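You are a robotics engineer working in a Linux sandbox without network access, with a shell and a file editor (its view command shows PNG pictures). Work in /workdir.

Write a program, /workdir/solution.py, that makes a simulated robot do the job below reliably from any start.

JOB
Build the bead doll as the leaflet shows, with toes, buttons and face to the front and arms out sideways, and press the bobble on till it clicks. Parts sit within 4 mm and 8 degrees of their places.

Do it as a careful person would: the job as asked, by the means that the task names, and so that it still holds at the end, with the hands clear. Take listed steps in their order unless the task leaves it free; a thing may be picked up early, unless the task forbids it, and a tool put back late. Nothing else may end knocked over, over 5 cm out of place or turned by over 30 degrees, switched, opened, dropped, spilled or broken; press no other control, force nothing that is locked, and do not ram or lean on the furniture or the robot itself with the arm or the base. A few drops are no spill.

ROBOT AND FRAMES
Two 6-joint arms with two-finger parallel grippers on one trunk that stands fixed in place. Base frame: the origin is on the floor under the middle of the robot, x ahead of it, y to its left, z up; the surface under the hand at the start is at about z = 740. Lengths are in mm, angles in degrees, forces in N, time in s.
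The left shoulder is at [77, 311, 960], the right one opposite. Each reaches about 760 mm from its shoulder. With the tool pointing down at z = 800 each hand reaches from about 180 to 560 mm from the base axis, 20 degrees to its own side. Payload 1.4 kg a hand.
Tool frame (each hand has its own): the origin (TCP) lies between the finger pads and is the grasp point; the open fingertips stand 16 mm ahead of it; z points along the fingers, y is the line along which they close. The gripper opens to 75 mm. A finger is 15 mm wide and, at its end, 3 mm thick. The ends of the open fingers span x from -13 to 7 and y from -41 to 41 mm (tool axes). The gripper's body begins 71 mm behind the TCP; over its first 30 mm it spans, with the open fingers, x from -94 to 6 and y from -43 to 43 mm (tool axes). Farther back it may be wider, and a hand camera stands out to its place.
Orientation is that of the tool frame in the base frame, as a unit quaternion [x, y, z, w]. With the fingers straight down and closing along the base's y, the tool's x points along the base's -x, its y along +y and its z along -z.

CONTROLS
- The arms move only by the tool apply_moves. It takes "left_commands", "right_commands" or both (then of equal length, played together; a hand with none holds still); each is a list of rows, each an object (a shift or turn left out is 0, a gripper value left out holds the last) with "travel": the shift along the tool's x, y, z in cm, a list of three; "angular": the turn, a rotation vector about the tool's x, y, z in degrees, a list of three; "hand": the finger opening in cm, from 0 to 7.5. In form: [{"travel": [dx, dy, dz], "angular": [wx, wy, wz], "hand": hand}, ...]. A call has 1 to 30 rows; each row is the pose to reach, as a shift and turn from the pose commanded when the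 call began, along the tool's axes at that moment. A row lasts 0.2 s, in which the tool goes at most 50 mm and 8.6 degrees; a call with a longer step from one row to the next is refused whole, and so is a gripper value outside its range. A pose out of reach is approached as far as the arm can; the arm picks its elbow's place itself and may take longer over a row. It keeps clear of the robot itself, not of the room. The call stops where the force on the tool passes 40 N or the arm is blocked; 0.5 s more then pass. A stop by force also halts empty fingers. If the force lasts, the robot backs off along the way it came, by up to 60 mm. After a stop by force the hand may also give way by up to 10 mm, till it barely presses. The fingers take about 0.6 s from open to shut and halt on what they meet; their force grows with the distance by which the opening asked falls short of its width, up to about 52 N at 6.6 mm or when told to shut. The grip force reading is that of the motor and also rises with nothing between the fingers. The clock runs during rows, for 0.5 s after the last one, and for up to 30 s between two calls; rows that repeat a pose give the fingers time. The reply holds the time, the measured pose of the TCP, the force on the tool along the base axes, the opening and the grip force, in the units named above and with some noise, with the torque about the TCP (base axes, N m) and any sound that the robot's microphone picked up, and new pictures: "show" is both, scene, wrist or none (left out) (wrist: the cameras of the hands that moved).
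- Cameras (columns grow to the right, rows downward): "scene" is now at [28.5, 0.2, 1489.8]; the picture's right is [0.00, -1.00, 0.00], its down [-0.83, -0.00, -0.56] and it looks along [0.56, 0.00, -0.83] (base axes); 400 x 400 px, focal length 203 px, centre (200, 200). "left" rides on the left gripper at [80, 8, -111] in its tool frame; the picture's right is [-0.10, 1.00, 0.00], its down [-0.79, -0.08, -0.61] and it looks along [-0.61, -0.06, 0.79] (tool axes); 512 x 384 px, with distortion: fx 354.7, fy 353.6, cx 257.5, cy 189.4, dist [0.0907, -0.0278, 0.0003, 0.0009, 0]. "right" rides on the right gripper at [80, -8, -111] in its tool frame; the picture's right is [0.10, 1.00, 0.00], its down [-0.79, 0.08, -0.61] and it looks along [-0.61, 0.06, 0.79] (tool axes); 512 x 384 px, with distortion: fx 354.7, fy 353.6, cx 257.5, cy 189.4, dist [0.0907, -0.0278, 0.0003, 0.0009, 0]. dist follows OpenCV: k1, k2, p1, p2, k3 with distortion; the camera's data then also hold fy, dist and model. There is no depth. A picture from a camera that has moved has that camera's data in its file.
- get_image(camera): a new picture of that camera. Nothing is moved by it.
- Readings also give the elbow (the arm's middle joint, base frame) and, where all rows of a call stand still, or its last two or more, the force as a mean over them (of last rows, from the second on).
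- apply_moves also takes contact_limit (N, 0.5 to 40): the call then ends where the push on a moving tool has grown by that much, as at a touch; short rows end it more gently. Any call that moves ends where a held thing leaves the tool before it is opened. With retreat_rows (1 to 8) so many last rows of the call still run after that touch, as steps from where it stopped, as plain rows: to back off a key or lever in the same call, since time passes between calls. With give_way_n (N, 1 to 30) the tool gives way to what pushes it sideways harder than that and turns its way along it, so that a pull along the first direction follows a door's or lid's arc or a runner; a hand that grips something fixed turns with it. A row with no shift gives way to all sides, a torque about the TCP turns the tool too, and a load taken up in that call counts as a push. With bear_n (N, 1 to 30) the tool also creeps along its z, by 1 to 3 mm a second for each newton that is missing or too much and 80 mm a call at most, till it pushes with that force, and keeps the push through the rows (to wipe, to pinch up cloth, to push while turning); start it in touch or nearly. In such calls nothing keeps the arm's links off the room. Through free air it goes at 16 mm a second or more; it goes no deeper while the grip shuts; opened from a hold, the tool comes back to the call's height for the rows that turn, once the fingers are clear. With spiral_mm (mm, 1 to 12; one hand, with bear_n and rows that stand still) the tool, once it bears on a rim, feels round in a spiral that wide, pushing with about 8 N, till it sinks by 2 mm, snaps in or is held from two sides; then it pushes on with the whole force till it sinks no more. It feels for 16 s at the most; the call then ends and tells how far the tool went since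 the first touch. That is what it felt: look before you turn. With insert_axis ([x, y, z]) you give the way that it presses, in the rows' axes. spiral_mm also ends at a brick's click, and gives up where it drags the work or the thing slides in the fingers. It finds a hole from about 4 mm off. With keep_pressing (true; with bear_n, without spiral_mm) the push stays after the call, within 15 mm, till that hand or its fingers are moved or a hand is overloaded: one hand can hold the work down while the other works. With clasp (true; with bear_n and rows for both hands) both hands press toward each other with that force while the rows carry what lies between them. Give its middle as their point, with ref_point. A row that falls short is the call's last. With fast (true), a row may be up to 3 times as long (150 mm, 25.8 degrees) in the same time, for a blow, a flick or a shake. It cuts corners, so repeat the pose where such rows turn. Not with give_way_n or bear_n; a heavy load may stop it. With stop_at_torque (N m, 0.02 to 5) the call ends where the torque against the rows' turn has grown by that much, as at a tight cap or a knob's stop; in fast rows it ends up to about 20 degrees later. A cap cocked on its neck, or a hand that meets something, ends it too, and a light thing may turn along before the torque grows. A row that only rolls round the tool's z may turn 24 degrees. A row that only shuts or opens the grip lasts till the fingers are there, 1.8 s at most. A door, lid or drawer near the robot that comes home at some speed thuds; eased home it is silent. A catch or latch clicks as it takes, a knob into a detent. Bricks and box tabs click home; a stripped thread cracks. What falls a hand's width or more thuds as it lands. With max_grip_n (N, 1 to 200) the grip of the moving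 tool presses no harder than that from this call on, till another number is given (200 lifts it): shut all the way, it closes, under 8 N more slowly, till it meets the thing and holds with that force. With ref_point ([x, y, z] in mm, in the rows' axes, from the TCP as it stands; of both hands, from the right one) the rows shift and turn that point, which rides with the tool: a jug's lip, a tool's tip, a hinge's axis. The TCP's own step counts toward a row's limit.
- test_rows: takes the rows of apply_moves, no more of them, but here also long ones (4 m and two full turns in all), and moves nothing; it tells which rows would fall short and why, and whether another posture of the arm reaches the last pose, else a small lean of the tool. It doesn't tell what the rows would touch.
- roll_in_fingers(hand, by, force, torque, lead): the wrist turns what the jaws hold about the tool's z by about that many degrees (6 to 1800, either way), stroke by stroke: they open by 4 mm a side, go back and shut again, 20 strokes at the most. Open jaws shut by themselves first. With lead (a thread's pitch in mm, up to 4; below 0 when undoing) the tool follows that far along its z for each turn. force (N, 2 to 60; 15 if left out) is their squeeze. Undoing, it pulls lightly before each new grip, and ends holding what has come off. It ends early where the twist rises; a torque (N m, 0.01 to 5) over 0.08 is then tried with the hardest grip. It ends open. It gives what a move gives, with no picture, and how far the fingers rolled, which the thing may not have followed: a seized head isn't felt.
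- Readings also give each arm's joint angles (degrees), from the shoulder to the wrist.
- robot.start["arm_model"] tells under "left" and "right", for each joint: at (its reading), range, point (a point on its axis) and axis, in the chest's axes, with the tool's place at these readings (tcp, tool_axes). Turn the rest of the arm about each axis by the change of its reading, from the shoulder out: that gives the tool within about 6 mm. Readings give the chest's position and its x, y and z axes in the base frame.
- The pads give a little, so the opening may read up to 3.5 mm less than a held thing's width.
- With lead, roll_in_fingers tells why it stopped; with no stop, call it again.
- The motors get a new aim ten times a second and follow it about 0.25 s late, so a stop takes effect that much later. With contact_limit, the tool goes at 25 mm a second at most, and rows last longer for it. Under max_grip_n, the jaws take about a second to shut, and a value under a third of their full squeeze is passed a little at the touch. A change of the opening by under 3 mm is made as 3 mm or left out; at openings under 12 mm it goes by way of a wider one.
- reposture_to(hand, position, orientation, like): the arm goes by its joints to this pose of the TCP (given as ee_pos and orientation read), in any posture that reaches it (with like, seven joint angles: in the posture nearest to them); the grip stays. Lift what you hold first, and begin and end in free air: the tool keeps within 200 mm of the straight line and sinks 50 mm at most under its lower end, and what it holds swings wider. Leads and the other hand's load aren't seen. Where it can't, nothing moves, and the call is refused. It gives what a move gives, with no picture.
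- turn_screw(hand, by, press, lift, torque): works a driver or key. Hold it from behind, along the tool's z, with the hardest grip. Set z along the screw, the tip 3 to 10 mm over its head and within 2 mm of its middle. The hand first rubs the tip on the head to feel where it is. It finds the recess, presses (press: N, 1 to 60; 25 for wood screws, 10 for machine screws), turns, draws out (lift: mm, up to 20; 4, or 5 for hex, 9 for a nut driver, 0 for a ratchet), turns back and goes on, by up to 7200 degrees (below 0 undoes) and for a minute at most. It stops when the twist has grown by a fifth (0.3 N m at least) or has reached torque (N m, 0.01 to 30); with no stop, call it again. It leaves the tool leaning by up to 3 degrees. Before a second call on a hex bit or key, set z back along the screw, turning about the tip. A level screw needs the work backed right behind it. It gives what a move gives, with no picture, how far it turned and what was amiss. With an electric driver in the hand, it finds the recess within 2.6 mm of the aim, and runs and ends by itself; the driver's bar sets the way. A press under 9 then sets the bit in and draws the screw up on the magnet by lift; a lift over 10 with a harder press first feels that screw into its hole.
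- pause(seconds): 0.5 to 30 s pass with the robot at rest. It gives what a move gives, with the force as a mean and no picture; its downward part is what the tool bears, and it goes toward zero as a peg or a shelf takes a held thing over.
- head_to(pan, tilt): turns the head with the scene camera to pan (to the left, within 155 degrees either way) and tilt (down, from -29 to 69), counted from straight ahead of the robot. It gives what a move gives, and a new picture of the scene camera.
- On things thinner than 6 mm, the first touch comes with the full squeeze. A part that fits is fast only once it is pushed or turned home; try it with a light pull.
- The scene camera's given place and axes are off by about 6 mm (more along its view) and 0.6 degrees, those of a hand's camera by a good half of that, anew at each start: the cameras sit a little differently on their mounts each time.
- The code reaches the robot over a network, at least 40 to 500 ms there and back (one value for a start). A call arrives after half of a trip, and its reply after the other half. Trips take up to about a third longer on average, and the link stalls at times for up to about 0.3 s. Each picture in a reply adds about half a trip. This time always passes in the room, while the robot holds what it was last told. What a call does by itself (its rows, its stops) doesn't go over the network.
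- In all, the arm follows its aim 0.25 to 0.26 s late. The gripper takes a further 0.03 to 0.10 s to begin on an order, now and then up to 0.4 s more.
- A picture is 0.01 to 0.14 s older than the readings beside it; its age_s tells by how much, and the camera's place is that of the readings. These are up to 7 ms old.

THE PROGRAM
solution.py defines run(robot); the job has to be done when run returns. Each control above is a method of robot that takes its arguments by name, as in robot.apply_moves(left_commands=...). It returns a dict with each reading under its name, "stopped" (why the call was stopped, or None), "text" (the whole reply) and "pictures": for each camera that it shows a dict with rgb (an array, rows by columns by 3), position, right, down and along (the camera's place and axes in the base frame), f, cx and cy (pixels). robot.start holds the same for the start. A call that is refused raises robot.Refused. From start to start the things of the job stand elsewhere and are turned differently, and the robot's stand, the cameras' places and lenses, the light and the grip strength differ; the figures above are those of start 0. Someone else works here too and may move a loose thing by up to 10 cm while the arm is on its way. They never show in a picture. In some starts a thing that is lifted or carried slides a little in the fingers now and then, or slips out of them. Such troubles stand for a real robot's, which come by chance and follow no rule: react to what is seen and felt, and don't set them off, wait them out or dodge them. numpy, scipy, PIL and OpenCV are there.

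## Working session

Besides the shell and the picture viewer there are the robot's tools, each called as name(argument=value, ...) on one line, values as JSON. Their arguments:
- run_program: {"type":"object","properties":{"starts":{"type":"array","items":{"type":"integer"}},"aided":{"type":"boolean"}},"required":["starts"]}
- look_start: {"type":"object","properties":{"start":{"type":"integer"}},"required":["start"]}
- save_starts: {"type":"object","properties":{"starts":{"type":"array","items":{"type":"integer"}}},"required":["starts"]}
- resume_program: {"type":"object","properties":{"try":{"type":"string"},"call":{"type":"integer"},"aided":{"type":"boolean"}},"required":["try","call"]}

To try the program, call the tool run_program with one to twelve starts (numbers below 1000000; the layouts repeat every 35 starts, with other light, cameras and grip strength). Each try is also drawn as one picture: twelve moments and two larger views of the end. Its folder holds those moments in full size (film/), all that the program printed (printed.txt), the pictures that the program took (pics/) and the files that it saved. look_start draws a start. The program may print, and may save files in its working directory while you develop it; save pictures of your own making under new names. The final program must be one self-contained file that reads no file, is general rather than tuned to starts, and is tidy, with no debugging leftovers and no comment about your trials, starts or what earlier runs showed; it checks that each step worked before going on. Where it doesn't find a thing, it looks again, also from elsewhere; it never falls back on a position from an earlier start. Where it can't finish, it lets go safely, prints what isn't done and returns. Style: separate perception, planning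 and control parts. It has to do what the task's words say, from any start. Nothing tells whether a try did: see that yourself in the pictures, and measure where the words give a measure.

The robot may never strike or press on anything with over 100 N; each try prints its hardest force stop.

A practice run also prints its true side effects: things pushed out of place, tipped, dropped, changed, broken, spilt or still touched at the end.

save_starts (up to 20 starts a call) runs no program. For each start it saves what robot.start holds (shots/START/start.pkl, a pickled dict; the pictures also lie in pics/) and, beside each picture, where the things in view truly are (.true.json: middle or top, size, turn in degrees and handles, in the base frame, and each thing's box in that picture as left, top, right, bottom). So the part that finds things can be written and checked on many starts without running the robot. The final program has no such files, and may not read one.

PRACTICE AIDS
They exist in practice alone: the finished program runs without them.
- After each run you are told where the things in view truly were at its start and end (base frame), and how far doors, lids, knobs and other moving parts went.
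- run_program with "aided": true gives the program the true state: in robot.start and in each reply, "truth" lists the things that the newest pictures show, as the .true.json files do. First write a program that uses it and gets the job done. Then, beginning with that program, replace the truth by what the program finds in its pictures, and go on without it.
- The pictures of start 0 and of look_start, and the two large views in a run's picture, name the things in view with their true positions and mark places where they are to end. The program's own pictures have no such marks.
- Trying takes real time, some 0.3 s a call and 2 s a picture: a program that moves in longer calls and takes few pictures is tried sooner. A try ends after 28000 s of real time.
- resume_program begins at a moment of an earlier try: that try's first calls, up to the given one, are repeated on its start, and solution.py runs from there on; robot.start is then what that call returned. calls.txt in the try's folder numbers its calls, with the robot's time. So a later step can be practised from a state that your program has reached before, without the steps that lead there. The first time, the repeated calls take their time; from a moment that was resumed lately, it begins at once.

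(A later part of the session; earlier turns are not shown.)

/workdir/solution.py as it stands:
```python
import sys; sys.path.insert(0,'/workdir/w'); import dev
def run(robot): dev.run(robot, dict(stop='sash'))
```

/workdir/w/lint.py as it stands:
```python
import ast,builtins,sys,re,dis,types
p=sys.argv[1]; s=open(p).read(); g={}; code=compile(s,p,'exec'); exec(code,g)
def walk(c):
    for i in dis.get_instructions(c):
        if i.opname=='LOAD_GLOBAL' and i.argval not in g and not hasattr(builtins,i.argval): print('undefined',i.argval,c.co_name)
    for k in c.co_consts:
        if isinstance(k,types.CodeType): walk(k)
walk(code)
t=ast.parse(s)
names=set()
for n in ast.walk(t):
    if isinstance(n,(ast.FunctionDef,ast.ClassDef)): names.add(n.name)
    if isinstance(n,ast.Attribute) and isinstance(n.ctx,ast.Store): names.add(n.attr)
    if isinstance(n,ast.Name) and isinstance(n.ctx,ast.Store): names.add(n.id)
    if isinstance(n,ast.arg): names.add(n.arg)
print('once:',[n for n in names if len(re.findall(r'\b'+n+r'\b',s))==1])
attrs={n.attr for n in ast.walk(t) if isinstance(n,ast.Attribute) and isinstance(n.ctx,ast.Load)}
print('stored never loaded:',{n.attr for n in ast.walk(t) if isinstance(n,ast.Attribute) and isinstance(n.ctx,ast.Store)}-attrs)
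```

run_program(starts=[357,392,427,462], aided=true)

```text
start 357: the program ran to its end; ended at 901 s after 449 calls; force stops 0; side effects: none; picture: runs/041_start357/film.png
truly, at the start (base frame, mm): doll plinth middle [463.0, 126.0, 783.0], turned -54.0 degrees; doll shoe middle [307.0, -22.0, 747.0], turned 64.0 degrees; striped doll stocking middle [353.0, -112.0, 758.0], turned -52.0 degrees; doll shoe middle [398.0, -56.0, 747.0], turned 49.0 degrees; striped doll stocking middle [349.0, 263.0, 758.0], turned -64.0 degrees; doll skirt middle [454.0, 255.0, 827.0], turned -13.0 degrees; doll flounce middle [510.0, -26.0, 747.0], turned -48.0 degrees; doll sash middle [332.0, 135.0, 744.0], turned -102.0 degrees; doll bodice middle [426.0, 12.0, 758.0], turned 5.0 degrees; doll arm middle [501.0, -11.0, 753.0], turned -67.0 degrees; doll arm middle [559.0, 219.0, 780.0], turned 119.0 degrees; doll ruff middle [193.0, 178.0, 744.0], turned -71.0 degrees; doll head middle [425.0, 344.0, 756.0], turned -68.0 degrees; doll wig middle [334.0, 67.0, 757.0], turned -15.0 degrees; doll hat middle [613.0, 19.0, 748.0], turned -26.0 degrees; hat bobble middle [501.0, -114.0, 749.0], turned 97.0 degrees
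truly, at the end (base frame, mm): doll plinth middle [463.0, 126.0, 783.0], turned -54.0 degrees; doll skirt middle [464.0, 126.0, 894.0], turned -54.0 degrees; doll flounce middle [463.0, 126.0, 854.0], turned -32.0 degrees; doll sash middle [332.0, 135.0, 744.0], turned -102.0 degrees; doll bodice middle [426.0, 12.0, 758.0], turned 5.0 degrees; doll arm middle [320.0, -38.0, 748.0], turned -128.0 degrees; doll ruff middle [193.0, 178.0, 744.0], turned -71.0 degrees; doll head middle [425.0, 344.0, 756.0], turned -68.0 degrees; doll wig middle [334.0, 67.0, 757.0], turned -15.0 degrees; doll hat middle [613.0, 19.0, 748.0], turned -26.0 degrees; hat bobble middle [501.0, -114.0, 749.0], turned 97.0 degrees; arm rest middle [576.0, 190.0, 773.0], turned -61.0 degrees; bead doll leaflet middle [729.0, 319.0, 873.0], turned -54.0 degrees; pink kit box lid flap middle [364.0, 475.0, 741.0], turned to 0.0 degrees (shut 90.0, open 0.0)
truly, parts that move: pink kit box right lid wing turns from 90 (shut) to 0 (open) degrees: 0 at the start, 0 to 0 on the way, 0 at the end; pink kit box lid turns from 90 (shut) to 0 (open) degrees: 0 at the start, 0 to 0 on the way, 0 at the end; pink kit box right back ear turns from 90 (shut) to 0 (open) degrees: 0 at the start, 0 to 0 on the way, 0 at the end; pink kit box lid flap turns from 90 (shut) to 0 (open) degrees: 0 at the start, 0 to 0 on the way, 0 at the end

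start 392: the program ran to its end; ended at 886 s after 443 calls; force stops 0; side effects: none; picture: runs/041_start392/film.png
truly, at the start (base frame, mm): doll plinth middle [463.0, 126.0, 783.0], turned -54.0 degrees; doll shoe middle [307.0, -22.0, 747.0], turned 64.0 degrees; striped doll stocking middle [353.0, -112.0, 758.0], turned -52.0 degrees; doll shoe middle [398.0, -56.0, 747.0], turned 49.0 degrees; striped doll stocking middle [349.0, 263.0, 758.0], turned -64.0 degrees; doll skirt middle [454.0, 255.0, 827.0], turned -13.0 degrees; doll flounce middle [510.0, -26.0, 747.0], turned -48.0 degrees; doll sash middle [332.0, 135.0, 744.0], turned -102.0 degrees; doll bodice middle [426.0, 12.0, 758.0], turned 5.0 degrees; doll arm middle [501.0, -11.0, 753.0], turned -67.0 degrees; doll arm middle [559.0, 219.0, 780.0], turned 119.0 degrees; doll ruff middle [193.0, 178.0, 744.0], turned -71.0 degrees; doll head middle [425.0, 344.0, 756.0], turned -68.0 degrees; doll wig middle [334.0, 67.0, 757.0], turned -15.0 degrees; doll hat middle [613.0, 20.0, 748.0], turned -26.0 degrees; hat bobble middle [501.0, -114.0, 749.0], turned 97.0 degrees
truly, at the end (base frame, mm): doll plinth middle [463.0, 126.0, 783.0], turned -54.0 degrees; doll skirt middle [463.0, 126.0, 894.0], turned -54.0 degrees; doll flounce middle [463.0, 126.0, 854.0], turned -33.0 degrees; doll bodice middle [426.0, 12.0, 758.0], turned 5.0 degrees; doll ruff middle [193.0, 178.0, 744.0], turned -71.0 degrees; doll head middle [425.0, 344.0, 756.0], turned -68.0 degrees; doll wig middle [334.0, 67.0, 757.0], turned -15.0 degrees; doll hat middle [613.0, 20.0, 748.0], turned -26.0 degrees; hat bobble middle [501.0, -114.0, 749.0], turned 97.0 degrees; arm rest middle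 [576.0, 190.0, 773.0], turned -61.0 degrees; bead doll leaflet middle [729.0, 319.0, 873.0], turned -54.0 degrees; pink kit box lid flap middle [363.0, 475.0, 741.0], turned to 0.0 degrees (shut 90.0, open 0.0)
truly, parts that move: pink kit box right lid wing turns from 90 (shut) to 0 (open) degrees: 0 at the start, 0 to 0 on the way, 0 at the end; pink kit box lid turns from 90 (shut) to 0 (open) degrees: 0 at the start, 0 to 0 on the way, 0 at the end; pink kit box right back ear turns from 90 (shut) to 0 (open) degrees: 0 at the start, 0 to 0 on the way, 0 at the end; pink kit box lid flap turns from 90 (shut) to 0 (open) degrees: 0 at the start, 0 to 0 on the way, 0 at the end

start 427: the program ran to its end; ended at 903 s after 473 calls; force stops 0; side effects: none; picture: runs/041_start427/film.png
truly, at the start (base frame, mm): doll plinth middle [463.0, 126.0, 783.0], turned -54.0 degrees; doll shoe middle [307.0, -22.0, 747.0], turned 64.0 degrees; striped doll stocking middle [353.0, -112.0, 758.0], turned -52.0 degrees; doll shoe middle [398.0, -56.0, 747.0], turned 49.0 degrees; striped doll stocking middle [349.0, 263.0, 758.0], turned -64.0 degrees; doll skirt middle [454.0, 255.0, 827.0], turned -13.0 degrees; doll flounce middle [510.0, -26.0, 747.0], turned -48.0 degrees; doll sash middle [332.0, 135.0, 744.0], turned -102.0 degrees; doll bodice middle [426.0, 12.0, 758.0], turned 5.0 degrees; doll arm middle [501.0, -11.0, 753.0], turned -67.0 degrees; doll arm middle [559.0, 219.0, 780.0], turned 119.0 degrees; doll ruff middle [193.0, 178.0, 744.0], turned -71.0 degrees; doll head middle [425.0, 344.0, 756.0], turned -68.0 degrees; doll wig middle [334.0, 67.0, 757.0], turned -15.0 degrees; doll hat middle [613.0, 19.0, 748.0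], turned -26.0 degrees; hat bobble middle [501.0, -114.0, 749.0], turned 97.0 degrees
truly, at the end (base frame, mm): doll plinth middle [463.0, 126.0, 783.0], turned -54.0 degrees; doll skirt middle [463.0, 126.0, 894.0], turned -55.0 degrees; doll flounce middle [463.0, 126.0, 854.0], turned -24.0 degrees; doll bodice middle [426.0, 12.0, 758.0], turned 5.0 degrees; doll ruff middle [193.0, 178.0, 744.0], turned -71.0 degrees; doll head middle [425.0, 344.0, 756.0], turned -68.0 degrees; doll wig middle [334.0, 67.0, 757.0], turned -15.0 degrees; doll hat middle [613.0, 19.0, 748.0], turned -26.0 degrees; arm rest middle [576.0, 190.0, 773.0], turned -61.0 degrees; bead doll leaflet middle [729.0, 319.0, 873.0], turned -54.0 degrees; pink kit box lid flap middle [364.0, 475.0, 741.0], turned to 0.0 degrees (shut 90.0, open 0.0)
truly, parts that move: pink kit box right lid wing turns from 90 (shut) to 0 (open) degrees: 0 at the start, 0 to 0 on the way, 0 at the end; pink kit box lid turns from 90 (shut) to 0 (open) degrees: 0 at the start, 0 to 0 on the way, 0 at the end; pink kit box right back ear turns from 90 (shut) to 0 (open) degrees: 0 at the start, 0 to 0 on the way, 0 at the end; pink kit box lid flap turns from 90 (shut) to 0 (open) degrees: 0 at the start, 0 to 0 on the way, 0 at the end

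start 462: the program ran to its end; ended at 1132 s after 475 calls; force stops 0; side effects: none; picture: runs/041_start462/film.png
truly, at the start (base frame, mm): doll plinth middle [463.0, 126.0, 783.0], turned -54.0 degrees; doll shoe middle [307.0, -22.0, 747.0], turned 64.0 degrees; striped doll stocking middle [353.0, -112.0, 758.0], turned -52.0 degrees; doll shoe middle [398.0, -56.0, 747.0], turned 49.0 degrees; striped doll stocking middle [349.0, 263.0, 758.0], turned -64.0 degrees; doll skirt middle [454.0, 255.0, 827.0], turned -13.0 degrees; doll flounce middle [510.0, -26.0, 747.0], turned -48.0 degrees; doll sash middle [332.0, 135.0, 744.0], turned -102.0 degrees; doll bodice middle [426.0, 12.0, 758.0], turned 5.0 degrees; doll arm middle [501.0, -11.0, 753.0], turned -67.0 degrees; doll arm middle [559.0, 219.0, 780.0], turned 119.0 degrees; doll ruff middle [193.0, 178.0, 744.0], turned -71.0 degrees; doll head middle [425.0, 344.0, 756.0], turned -68.0 degrees; doll wig middle [334.0, 67.0, 757.0], turned -15.0 degrees; doll hat middle [613.0, 19.0, 748.0], turned -26.0 degrees; hat bobble middle [501.0, -114.0, 749.0], turned 97.0 degrees
truly, at the end (base frame, mm): doll plinth middle [463.0, 126.0, 783.0], turned -54.0 degrees; doll skirt middle [463.0, 126.0, 894.0], turned -54.0 degrees; doll flounce middle [463.0, 126.0, 854.0], turned -24.0 degrees; doll bodice middle [426.0, 12.0, 758.0], turned 5.0 degrees; doll arm middle [559.0, 219.0, 780.0], turned 119.0 degrees; doll ruff middle [193.0, 178.0, 744.0], turned -71.0 degrees; doll head middle [425.0, 344.0, 756.0], turned -68.0 degrees; doll wig middle [334.0, 67.0, 757.0], turned -15.0 degrees; doll hat middle [613.0, 19.0, 748.0], turned -26.0 degrees; hat bobble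 middle [501.0, -114.0, 749.0], turned 97.0 degrees; arm rest middle [576.0, 190.0, 773.0], turned -61.0 degrees; bead doll leaflet middle [729.0, 319.0, 873.0], turned -54.0 degrees; pink kit box lid flap middle [364.0, 475.0, 741.0], turned to 0.0 degrees (shut 90.0, open 0.0)
truly, parts that move: pink kit box lid flap turns from 90 (shut) to 0 (open) degrees: 0 at the start, 0 to 0 on the way, 0 at the end; pink kit box right lid wing turns from 90 (shut) to 0 (open) degrees: 0 at the start, 0 to 0 on the way, 0 at the end; pink kit box lid turns from 90 (shut) to 0 (open) degrees: 0 at the start, 0 to 0 on the way, 0 at the end; pink kit box right back ear turns from 90 (shut) to 0 (open) degrees: 0 at the start, 0 to 0 on the way, 0 at the end; pink kit box left lid wing turns from 90 (shut) to 0 (open) degrees: 0 at the start, 0 to 0 on the way, 0 at the end; pink kit box right side turns from 90 (shut) to 0 (open) degrees: -0 at the start, -0 to -0 on the way, -0 at the end; pink kit box back wall turns from 90 (shut) to 0 (open) degrees: -0 at the start, -0 to -0 on the way, -0 at the end
```

```bash
cd /workdir; cp w/sol_039.py solution.py; for s in 357 392 427 462; do echo == $s; sed -n '/===== flounce/,$p' runs/041_start$s/log.txt | grep -v '   look' | cut -c1-230; done
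```

```text
== 357
[349] ===== flounce cpu 90 wall 587 pics 78 mem 265
[349] plan arm est [488.6  -4.7 748.6] y-29.9 t81.8 | true [501.0, -11.0, 753.0] y-67 t81 | left w8.4 h7p19>h-23p19 cost 6.5 drop 0.0 to [317.4 -13.2 749.5]
[373] before closing arm est [488.3  -5.2 748.9] y-34.3 t83.6 | true [501.0, -11.0, 753.0] y-68 t83
[375] closed arm est [487.6  -5.1 749.6] y-34.6 t82.1 | true [501.0, -12.0, 753.0] y-68 t83 | w6.7 inhand [22.2 11.7 15.1]
[380] lifted arm est [489.3  -7.1 787.1] y-34.7 t82.0 | true [503.0, -14.0, 791.0] y-68 t83 | w6.7 inhand [22.1 11.7 15.6]
[380] plan arm est [489.3  -7.1 787.1] y-34.7 t82.0 | true [503.0, -14.0, 791.0] y-68 t83 | w6.7 inhand [22.1 11.7 15.6] | left w8.4 h8p20>h-53p22 cost 3.5 drop 0.0 to [321.5 -12.5 749.7]
[382] hover arm est [322.   -8.8 784.3] y-93.3 t84.7 | true [326.0, -25.0, 789.0] y-129 t84 | plinth est [464.2 129.4] y-53.9 true [463.0, 126.0] y-54 t0 | w6.7 inhand [21.7 11.7 16. ]
[388] lowered arm est [321.1 -12.3 750.9] y-93.7 t83.7 | true [325.0, -30.0, 758.0] y-129 t84 | plinth est [464.2 129.4] y-53.9 true [463.0, 126.0] y-54 t0 | w6.7 inhand [21.6 11.7 16.2]
[393] released arm est [316.1 -19.5 751.6] y-154.1 t95.2 | true [320.0, -38.0, 748.0] y-128 t95 | plinth est [464.2 129.3] y-53.9 true [463.0, 126.0] y-54 t0
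[393] plan flounce est [511.5 -23.1 740. ] y0.0 t0.1 | true [511.  -28.  739.7] y-48 t0 | left w49.7 h-40p45>h-34p45 cost 2.8 drop 36.0 to [464.1 129.5 847.7]
[405] before closing flounce est [511.4 -23.1 740. ] y0.0 t0.0 | true [511.  -28.  739.7] y-48 t0
[407] closed flounce est [511.4 -23.3 740. ] y-0.2 t0.7 | true [511.  -27.  740.7] y-48 t0 | w50.4 inhand [ 7.2  0.1 16.5]
[407] plan flounce est [511.4 -23.3 740. ] y-0.2 t0.7 | true [511.  -27.  740.7] y-48 t0 | w50.4 inhand [ 7.2  0.1 16.5] | left w49.7 h-40p45>h-34p45 cost 2.2 drop 36.0 to [464.1 129.5 847.8]
[412] lifted flounce est [511.3 -23.1 772.3] y-0.0 t0.8 | true [510.  -27.  772.7] y-48 t0 | w50.4 inhand [ 6.5  0.1 17.3]
[412] plan flounce est [511.3 -23.1 772.3] y-0.0 t0.8 | true [510.  -27.  772.7] y-48 t0 | w50.4 inhand [ 6.5  0.1 17.3] | left w49.7 h-40p45>h-24p44 cost 2.2 drop 36.0 to [464.1 129.5 847.7]
[414] hover flounce est [ 462.5  129.7 1008.4] y16.2 t0.1 | true [ 460.   126.  1008.7] y-32 t1 | plinth est [464.2 129.3] y-53.9 true [463.0, 126.0] y-54 t0 | w50.4 inhand [ 6.4  0.  17.4]
[421] aligned flounce est [464.6 128.9 984.9] y16.1 t0.2 | true [463.  125.  985.7] y-32 t1 | plinth est [464.2 129.3] y-53.9 true [463.0, 126.0] y-54 t0 | w50.4 inhand [ 6.5  0.  17.4]
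[426] entered flounce est [464.8 129.3 975.6] y16.2 t0.3 | true [464.  126.  975.7] y-32 t1 | w50.4 inhand [ 6.5  0.  17.3] [ 0.3 -0.1 -6.3]
[442] lowered flounce est [464.3 129.1 885.7] y16.2 t1.1 | true [464.  126.  885.7] y-32 t2 | plinth est [464.2 129.3] y-53.9 true [463.0, 126.0] y-54 t0 | w50.4 inhand [ 6.7  0.  17.1]
[449] released flounce est [464.7 129.3 847. ] y15.9 t0.4 | true [463.  126.  846.7] y-32 t0 | plinth est [464.2 129.4] y-53.9 true [463.0, 126.0] y-54 t0
[449] ===== sash cpu 133 wall 810 pics 100 mem 310
[449] END cpu 133 wall 810 pics 100
== 392
[347] ===== flounce cpu 83 wall 580 pics 78 mem 266
[347] plan arm est [489.1  -6.4 748.7] y-30.4 t81.8 | true [501.0, -11.0, 753.0] y-67 t81 | left w8.4 h7p19>h7p19 cost 6.5 drop 0.0 to [449.4 269.6 749.5]
[361] before closing arm est [489.1  -6.5 748.7] y-30.4 t81.6 | true [501.0, -11.0, 753.0] y-67 t81
[363] closed arm est [488.6  -6.4 749.5] y-32.1 t81.5 | true [501.0, -11.0, 753.0] y-68 t82 | w6.9 inhand [20.5 11.9 14.8]
[369] lifted arm est [489.4  -6.  783.2] y-32.2 t81.9 | true [502.0, -10.0, 787.0] y-67 t82 | w6.9 inhand [20.6 11.9 15. ]
[369] plan arm est [489.4  -6.  783.2] y-32.2 t81.9 | true [502.0, -10.0, 787.0] y-67 t82 | w6.9 inhand [20.6 11.9 15. ] | left w8.4 h7p19>h5p19 cost 3.5 drop 0.0 to [449.4 269.6 749.5]
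[372] hover arm est [449.4 269.3 785.5] y-29.6 t81.7 | true [461.0, 265.0, 790.0] y-67 t82 | plinth est [465.4 127.3] y-53.9 true [463.0, 126.0] y-54 t0 | w6.9 inhand [20.7 11.7 15.1]
[382] lowered arm est [449.8 269.5 750.2] y-31.5 t80.7 | true [461.0, 265.0, 758.0] y-67 t80 | plinth est [465.3 127.3] y-53.9 true [463.0, 126.0] y-54 t0 | w6.6 inhand [20.5 11.7 15.4]
[389] released arm est [453.5 259.9 751.3] y-88.7 t94.8 | true [466.0, 256.0, 748.0] y-65 t95 | plinth est [465.4 127.3] y-54.0 true [463.0, 126.0] y-54 t0
[389] plan flounce est [511.9 -24.5 740. ] y-0.0 t0.0 | true [511.  -28.  739.7] y-48 t0 | left w49.7 h-40p45>h-34p45 cost 2.8 drop 36.0 to [465.3 127.4 847.1]
[401] before closing flounce est [511.7 -24.6 740.1] y-0.0 t0.1 | true [511.  -28.  739.7] y-48 t0
[403] closed flounce est [512.1 -24.6 740.4] y-0.6 t0.4 | true [511.  -27.  740.7] y-49 t0 | w50.1 inhand [ 6.4  0.1 16.9]
[403] plan flounce est [512.1 -24.6 740.4] y-0.6 t0.4 | true [511.  -27.  740.7] y-49 t0 | w50.1 inhand [ 6.4  0.1 16.9] | left w49.7 h-40p44>h-23p44 cost 2.3 drop 36.0 to [465.2 127.4 847.1]
[407] lifted flounce est [511.8 -23.5 772.9] y0.6 t0.8 | true [511.  -25.  772.7] y-48 t0 | w50.1 inhand [ 5.7  0.1 17.7]
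[407] plan flounce est [511.8 -23.5 772.9] y0.6 t0.8 | true [511.  -25.  772.7] y-48 t0 | w50.1 inhand [ 5.7  0.1 17.7] | left w49.7 h-40p44>h-24p44 cost 2.2 drop 36.0 to [465.3 127.4 847.1]
[409] hover flounce est [ 462.1  124.7 1011. ] y15.8 t0.6 | true [ 459.   123.  1010.7] y-34 t0 | plinth est [465.4 127.3] y-54.0 true [463.0, 126.0] y-54 t0 | w50.1 inhand [ 5.3  0.1 18.4]
[421] aligned flounce est [465.3 126.8 983.7] y16.1 t0.9 | true [462.  126.  985.7] y-33 t1 | plinth est [465.4 127.2] y-54.0 true [463.0, 126.0] y-54 t0 | w50.1 inhand [ 5.2  0.1 18.5]
[425] entered flounce est [464.4 127.2 975.1] y16.0 t1.1 | true [463.  126.  975.7] y-33 t1 | w50.1 inhand [ 5.5  0.1 18.4] [-0.9 -0.  -6.7]
[436] lowered flounce est [465.  127.1 885.2] y16.5 t0.3 | true [463.  126.  885.7] y-33 t0 | plinth est [465.3 127.2] y-54.0 true [463.0, 126.0] y-54 t0 | w50.1 inhand [ 5.5  0.1 18.1]
[443] released flounce est [465.  127.3 847. ] y16.5 t0.3 | true [463.  126.  846.7] y-33 t0 | plinth est [465.2 127.4] y-54.0 true [463.0, 126.0] y-54 t0
[443] ===== sash cpu 126 wall 810 pics 100 mem 311
[443] END cpu 126 wall 810 pics 100
== 427
[357] ===== flounce cpu 80 wall 565 pics 79 mem 265
[357] plan arm est [486.1 -15.  748.8] y-30.7 t81.9 | true [501.0, -11.0, 753.0] y-67 t81 | left w8.4 h7p19>h-23p19 cost 6.5 drop 0.0 to [317.4 -28.2 749.6]
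[378] before closing arm est [485.9 -15.6 749. ] y-34.2 t83.2 | true [501.0, -11.0, 753.0] y-68 t83
[380] closed arm est [485.7 -15.2 749.8] y-35.6 t84.9 | true [501.0, -11.0, 754.0] y-69 t85 | w6.4 inhand [22.6 12.  15. ]
[386] lifted arm est [486.8 -17.6 785.6] y-35.0 t84.2 | true [503.0, -14.0, 789.0] y-69 t86 | w6.4 inhand [23.  12.  14.5]
[386] plan arm est [486.8 -17.6 785.6] y-35.0 t84.2 | true [503.0, -14.0, 789.0] y-69 t86 | w6.4 inhand [23.  12.  14.5] | left w8.4 h9p20>h7p20 cost 3.5 drop 0.0 to [464.2 270.  749.7]
[389] hover arm est [462.  269.6 782.8] y-33.4 t82.1 | true [478.0, 274.0, 787.0] y-69 t84 | plinth est [461.7 119. ] y-53.8 true [463.0, 126.0] y-54 t0 | w6.4 inhand [23.4 11.9 14.3]
[402] lowered arm est [464.1 269.8 751.9] y-33.9 t83.7 | true [480.0, 274.0, 757.0] y-71 t86 | plinth est [461.7 118.9] y-53.8 true [463.0, 126.0] y-54 t0 | w6.4 inhand [23.3 11.8 14.5]
[407] released arm est [468.1 261.3 751.7] y-86.2 t94.7 | true [485.0, 267.0, 748.0] y-62 t95 | plinth est [461.8 119. ] y-53.8 true [463.0, 126.0] y-54 t0
[407] plan flounce est [509.1 -33.2 740. ] y0.0 t0.1 | true [511.  -27.  739.7] y-48 t0 | left w49.7 h-40p45>h-14p45 cost 2.8 drop 36.0 to [461.7 119.2 847.1]
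[426] before closing flounce est [509.  -33.3 740. ] y0.0 t0.0 | true [511.  -27.  739.7] y-48 t0
[428] closed flounce est [509.5 -32.9 740.1] y1.0 t0.4 | true [511.  -27.  740.7] y-49 t0 | w50.2 inhand [ 7.1 -0.  16.1]
[428] plan flounce est [509.5 -32.9 740.1] y1.0 t0.4 | true [511.  -27.  740.7] y-49 t0 | w50.2 inhand [ 7.1 -0.  16.1] | left w49.7 h-40p45>h-14p45 cost 2.3 drop 36.0 to [461.8 119.2 847.1]
[432] lifted flounce est [508.8 -32.5 774.5] y1.3 t0.6 | true [510.  -26.  774.7] y-49 t0 | w50.2 inhand [ 6.7 -0.1 16.6]
[432] plan flounce est [508.8 -32.5 774.5] y1.3 t0.6 | true [510.  -26.  774.7] y-49 t0 | w50.2 inhand [ 6.7 -0.1 16.6] | left w49.7 h-40p45>h-15p44 cost 2.3 drop 36.0 to [461.8 119.2 847.1]
[434] hover flounce est [ 459.4  118.6 1008.1] y26.4 t0.2 | true [ 460.   125.  1007.7] y-24 t1 | plinth est [461.9 119. ] y-53.8 true [463.0, 126.0] y-54 t0 | w50.2 inhand [ 6.6 -0.1 16.9]
[443] aligned flounce est [460.8 119.1 985.2] y26.3 t0.8 | true [462.  126.  985.7] y-24 t1 | plinth est [461.9 119. ] y-53.8 true [463.0, 126.0] y-54 t0 | w50.2 inhand [ 6.7 -0.1 16.7]
[449] entered flounce est [461.2 119.4 972.9] y26.1 t0.4 | true [463.  127.  972.7] y-24 t0 | w50.2 inhand [ 6.5 -0.1 17.3] [-0.1 -0.  -9. ]
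[465] lowered flounce est [461.3 119.5 883.9] y26.4 t0.9 | true [463.  127.  887.7] y-24 t1 | plinth est [461.9 118.9] y-53.8 true [463.0, 126.0] y-54 t0 | w50.2 inhand [ 6.5 -0.1 17. ]
[473] released flounce est [461.4 118.7 847.4] y26.2 t0.4 | true [463.  126.  846.7] y-24 t0 | plinth est [461.9 118.9] y-53.8 true [463.0, 126.0] y-54 t0
[473] ===== sash cpu 125 wall 821 pics 101 mem 316
[473] END cpu 125 wall 821 pics 101
== 462
[348] ===== flounce cpu 96 wall 653 pics 78 mem 265
[348] plan arm est [491.9  -6.5 748.7] y-30.2 t82.1 | true [501.0, -11.0, 753.0] y-67 t81 | left w8.4 h7p19>h-23p19 cost 6.3 drop 0.0 to [317.4 -13.2 749.6]
[376] before closing arm est [491.8  -7.1 748.8] y-34.4 t83.4 | true [501.0, -11.0, 753.0] y-68 t83
[378] closed arm est [491.4  -7.2 749.2] y-34.2 t83.2 | true [501.0, -12.0, 753.0] y-68 t83 | w6.7 inhand [21.6 11.5 16.1]
[383] lifted arm est [490.6  -5.3 781.8] y-34.1 t84.5 | true [500.0, -10.0, 786.0] y-68 t83 | w6.7 inhand [21.4 11.6 16.7]
[383] plan arm est [490.6  -5.3 781.8] y-34.1 t84.5 | true [500.0, -10.0, 786.0] y-68 t83 | w6.7 inhand [21.4 11.6 16.7] | left w8.4 h8p20>h7p19 cost 3.5 drop 0.0 to [449.2 270.  749.7]
[386] hover arm est [447.6 270.4 783.9] y-34.0 t83.5 | true [457.0, 266.0, 788.0] y-67 t82 | plinth est [467.5 127.4] y-53.8 true [463.0, 126.0] y-54 t0 | w6.6 inhand [21.3 11.5 16.7]
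[403] lowered arm est [450.1 269.6 751.5] y-34.7 t81.9 | true [460.0, 265.0, 756.0] y-67 t81 | plinth est [467.5 127.4] y-53.8 true [463.0, 126.0] y-54 t0 | w6.6 inhand [21.3 11.5 16.9]
[409] released arm est [451.1 261.  751.6] y-89.4 t95.2 | true [462.0, 258.0, 748.0] y-64 t95 | plinth est [467.5 127.4] y-53.8 true [463.0, 126.0] y-54 t0
[409] plan flounce est [515.1 -25.  739.9] y0.0 t0.0 | left w49.7 h-40p45>h-14p45 cost 2.8 drop 36.0 to [467.4 127.5 847.5]
[426] before closing flounce est [515.  -25.1 739.9] y0.0 t0.0 | true [510.  -28.  739.7] y-48 t0
[428] closed flounce est [515.  -25.1 740.2] y0.6 t0.6 | true [511.  -27.  740.7] y-48 t0 | w50.4 inhand [ 6.8  0.  16.2]
[428] plan flounce est [515.  -25.1 740.2] y0.6 t0.6 | true [511.  -27.  740.7] y-48 t0 | w50.4 inhand [ 6.8  0.  16.2] | left w49.7 h-40p45>h-4p45 cost 2.4 drop 36.0 to [467.5 127.5 847.5]
[432] lifted flounce est [514.7 -24.8 772.9] y1.6 t0.7 | true [510.  -26.  773.7] y-48 t0 | w50.4 inhand [ 6.3  0.1 16.6]
[432] plan flounce est [514.7 -24.8 772.9] y1.6 t0.7 | true [510.  -26.  773.7] y-48 t0 | w50.4 inhand [ 6.3  0.1 16.6] | left w49.7 h-40p45>h-15p44 cost 2.4 drop 36.0 to [467.5 127.5 847.5]
[434] hover flounce est [ 464.3  126.5 1011.8] y26.0 t0.4 | true [ 459.   125.  1011.7] y-24 t0 | plinth est [467.6 127.3] y-53.8 true [463.0, 126.0] y-54 t0 | w50.4 inhand [ 6.1  0.  16.9]
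[447] aligned flounce est [467.7 127.5 984.2] y26.4 t0.5 | true [463.  126.  985.7] y-24 t1 | plinth est [467.6 127.3] y-53.8 true [463.0, 126.0] y-54 t0 | w50.4 inhand [ 6.5 -0.  16.3]
[451] entered flounce est [467.7 127.  975.4] y26.3 t0.4 | true [463.  125.  974.7] y-24 t1 | w50.4 inhand [ 6.8 -0.  16.4] [-0.  -0.5 -7. ]
[469] lowered flounce est [467.2 127.6 885.4] y26.1 t1.1 | true [464.  125.  885.7] y-24 t1 | plinth est [467.6 127.3] y-53.8 true [463.0, 126.0] y-54 t0 | w50.4 inhand [ 6.5 -0.  16.2]
[475] released flounce est [467.3 127.2 847.3] y25.7 t0.2 | true [463.  126.  846.7] y-24 t0 | plinth est [467.5 127.2] y-53.8 true [463.0, 126.0] y-54 t0
[475] ===== sash cpu 139 wall 931 pics 100 mem 356
[475] END cpu 139 wall 931 pics 100
```

```bash
cd /workdir; python w/build.py; python w/lint.py solution.py; cp solution.py w/sol_042.py; cp -r src src_042; diff w/sol_039.py solution.py | head -80
```

```text
2965 lines 0 long
once: ['__len__', 'run']
stored never loaded: set()
1382c1382,1383
<     """What one arm has to keep clear of: the parts, the furniture, and the robot itself."""
---
>     """What one arm has to keep clear of: the parts, the furniture, and the robot itself. A bed is a part on which
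>     another one lies, and whose top the fingertips may touch."""
1388c1389
<     def __init__(self, world, side, without=(), other_posture=None):
---
>     def __init__(self, world, side, without=(), other_posture=None, bed=None):
1391,1392c1392,1393
<         self.tree = cKDTree(np.vstack([np.zeros(3), *[apply(world.pose_of(body), skin_points(body.kind))
<                                                       for body in standing]]))
---
>         clouds = [apply(world.pose_of(body), skin_points(body.kind)) - 4.0 * Z * (body is bed) for body in standing]
>         self.tree = cKDTree(np.vstack([np.zeros(3), *clouds]))
1648c1649
<     def __init__(self, world, body, start, goals, parking):
---
>     def __init__(self, world, body, start, goals, parking, bed=None):
1650c1651
<         self.spaces = [Space(world, side, [body], parking[opposite(side)]) for side in SIDES]
---
>         self.spaces = [Space(world, side, [body], parking[opposite(side)], bed) for side in SIDES]
2118c2119,2123
<             return Journey(self.world, body, self.departure(body), stops, parking).solve() if stops else None
---
>             move, beds = None, [other for other in self.world.bodies if self.burden(other) is body]
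>             for bed in [None, *beds] if stops else ():
>                 if not move or move.cost > 9:
>                     move = Journey(self.world, body, self.departure(body), stops, parking, bed).solve()
>             return move
2837a2843,2845
>                 if body.loose and body.fallen:
>                     self.attempt = body, None, np.eye(4)
>                     self.find(body, everywhere=False)
```

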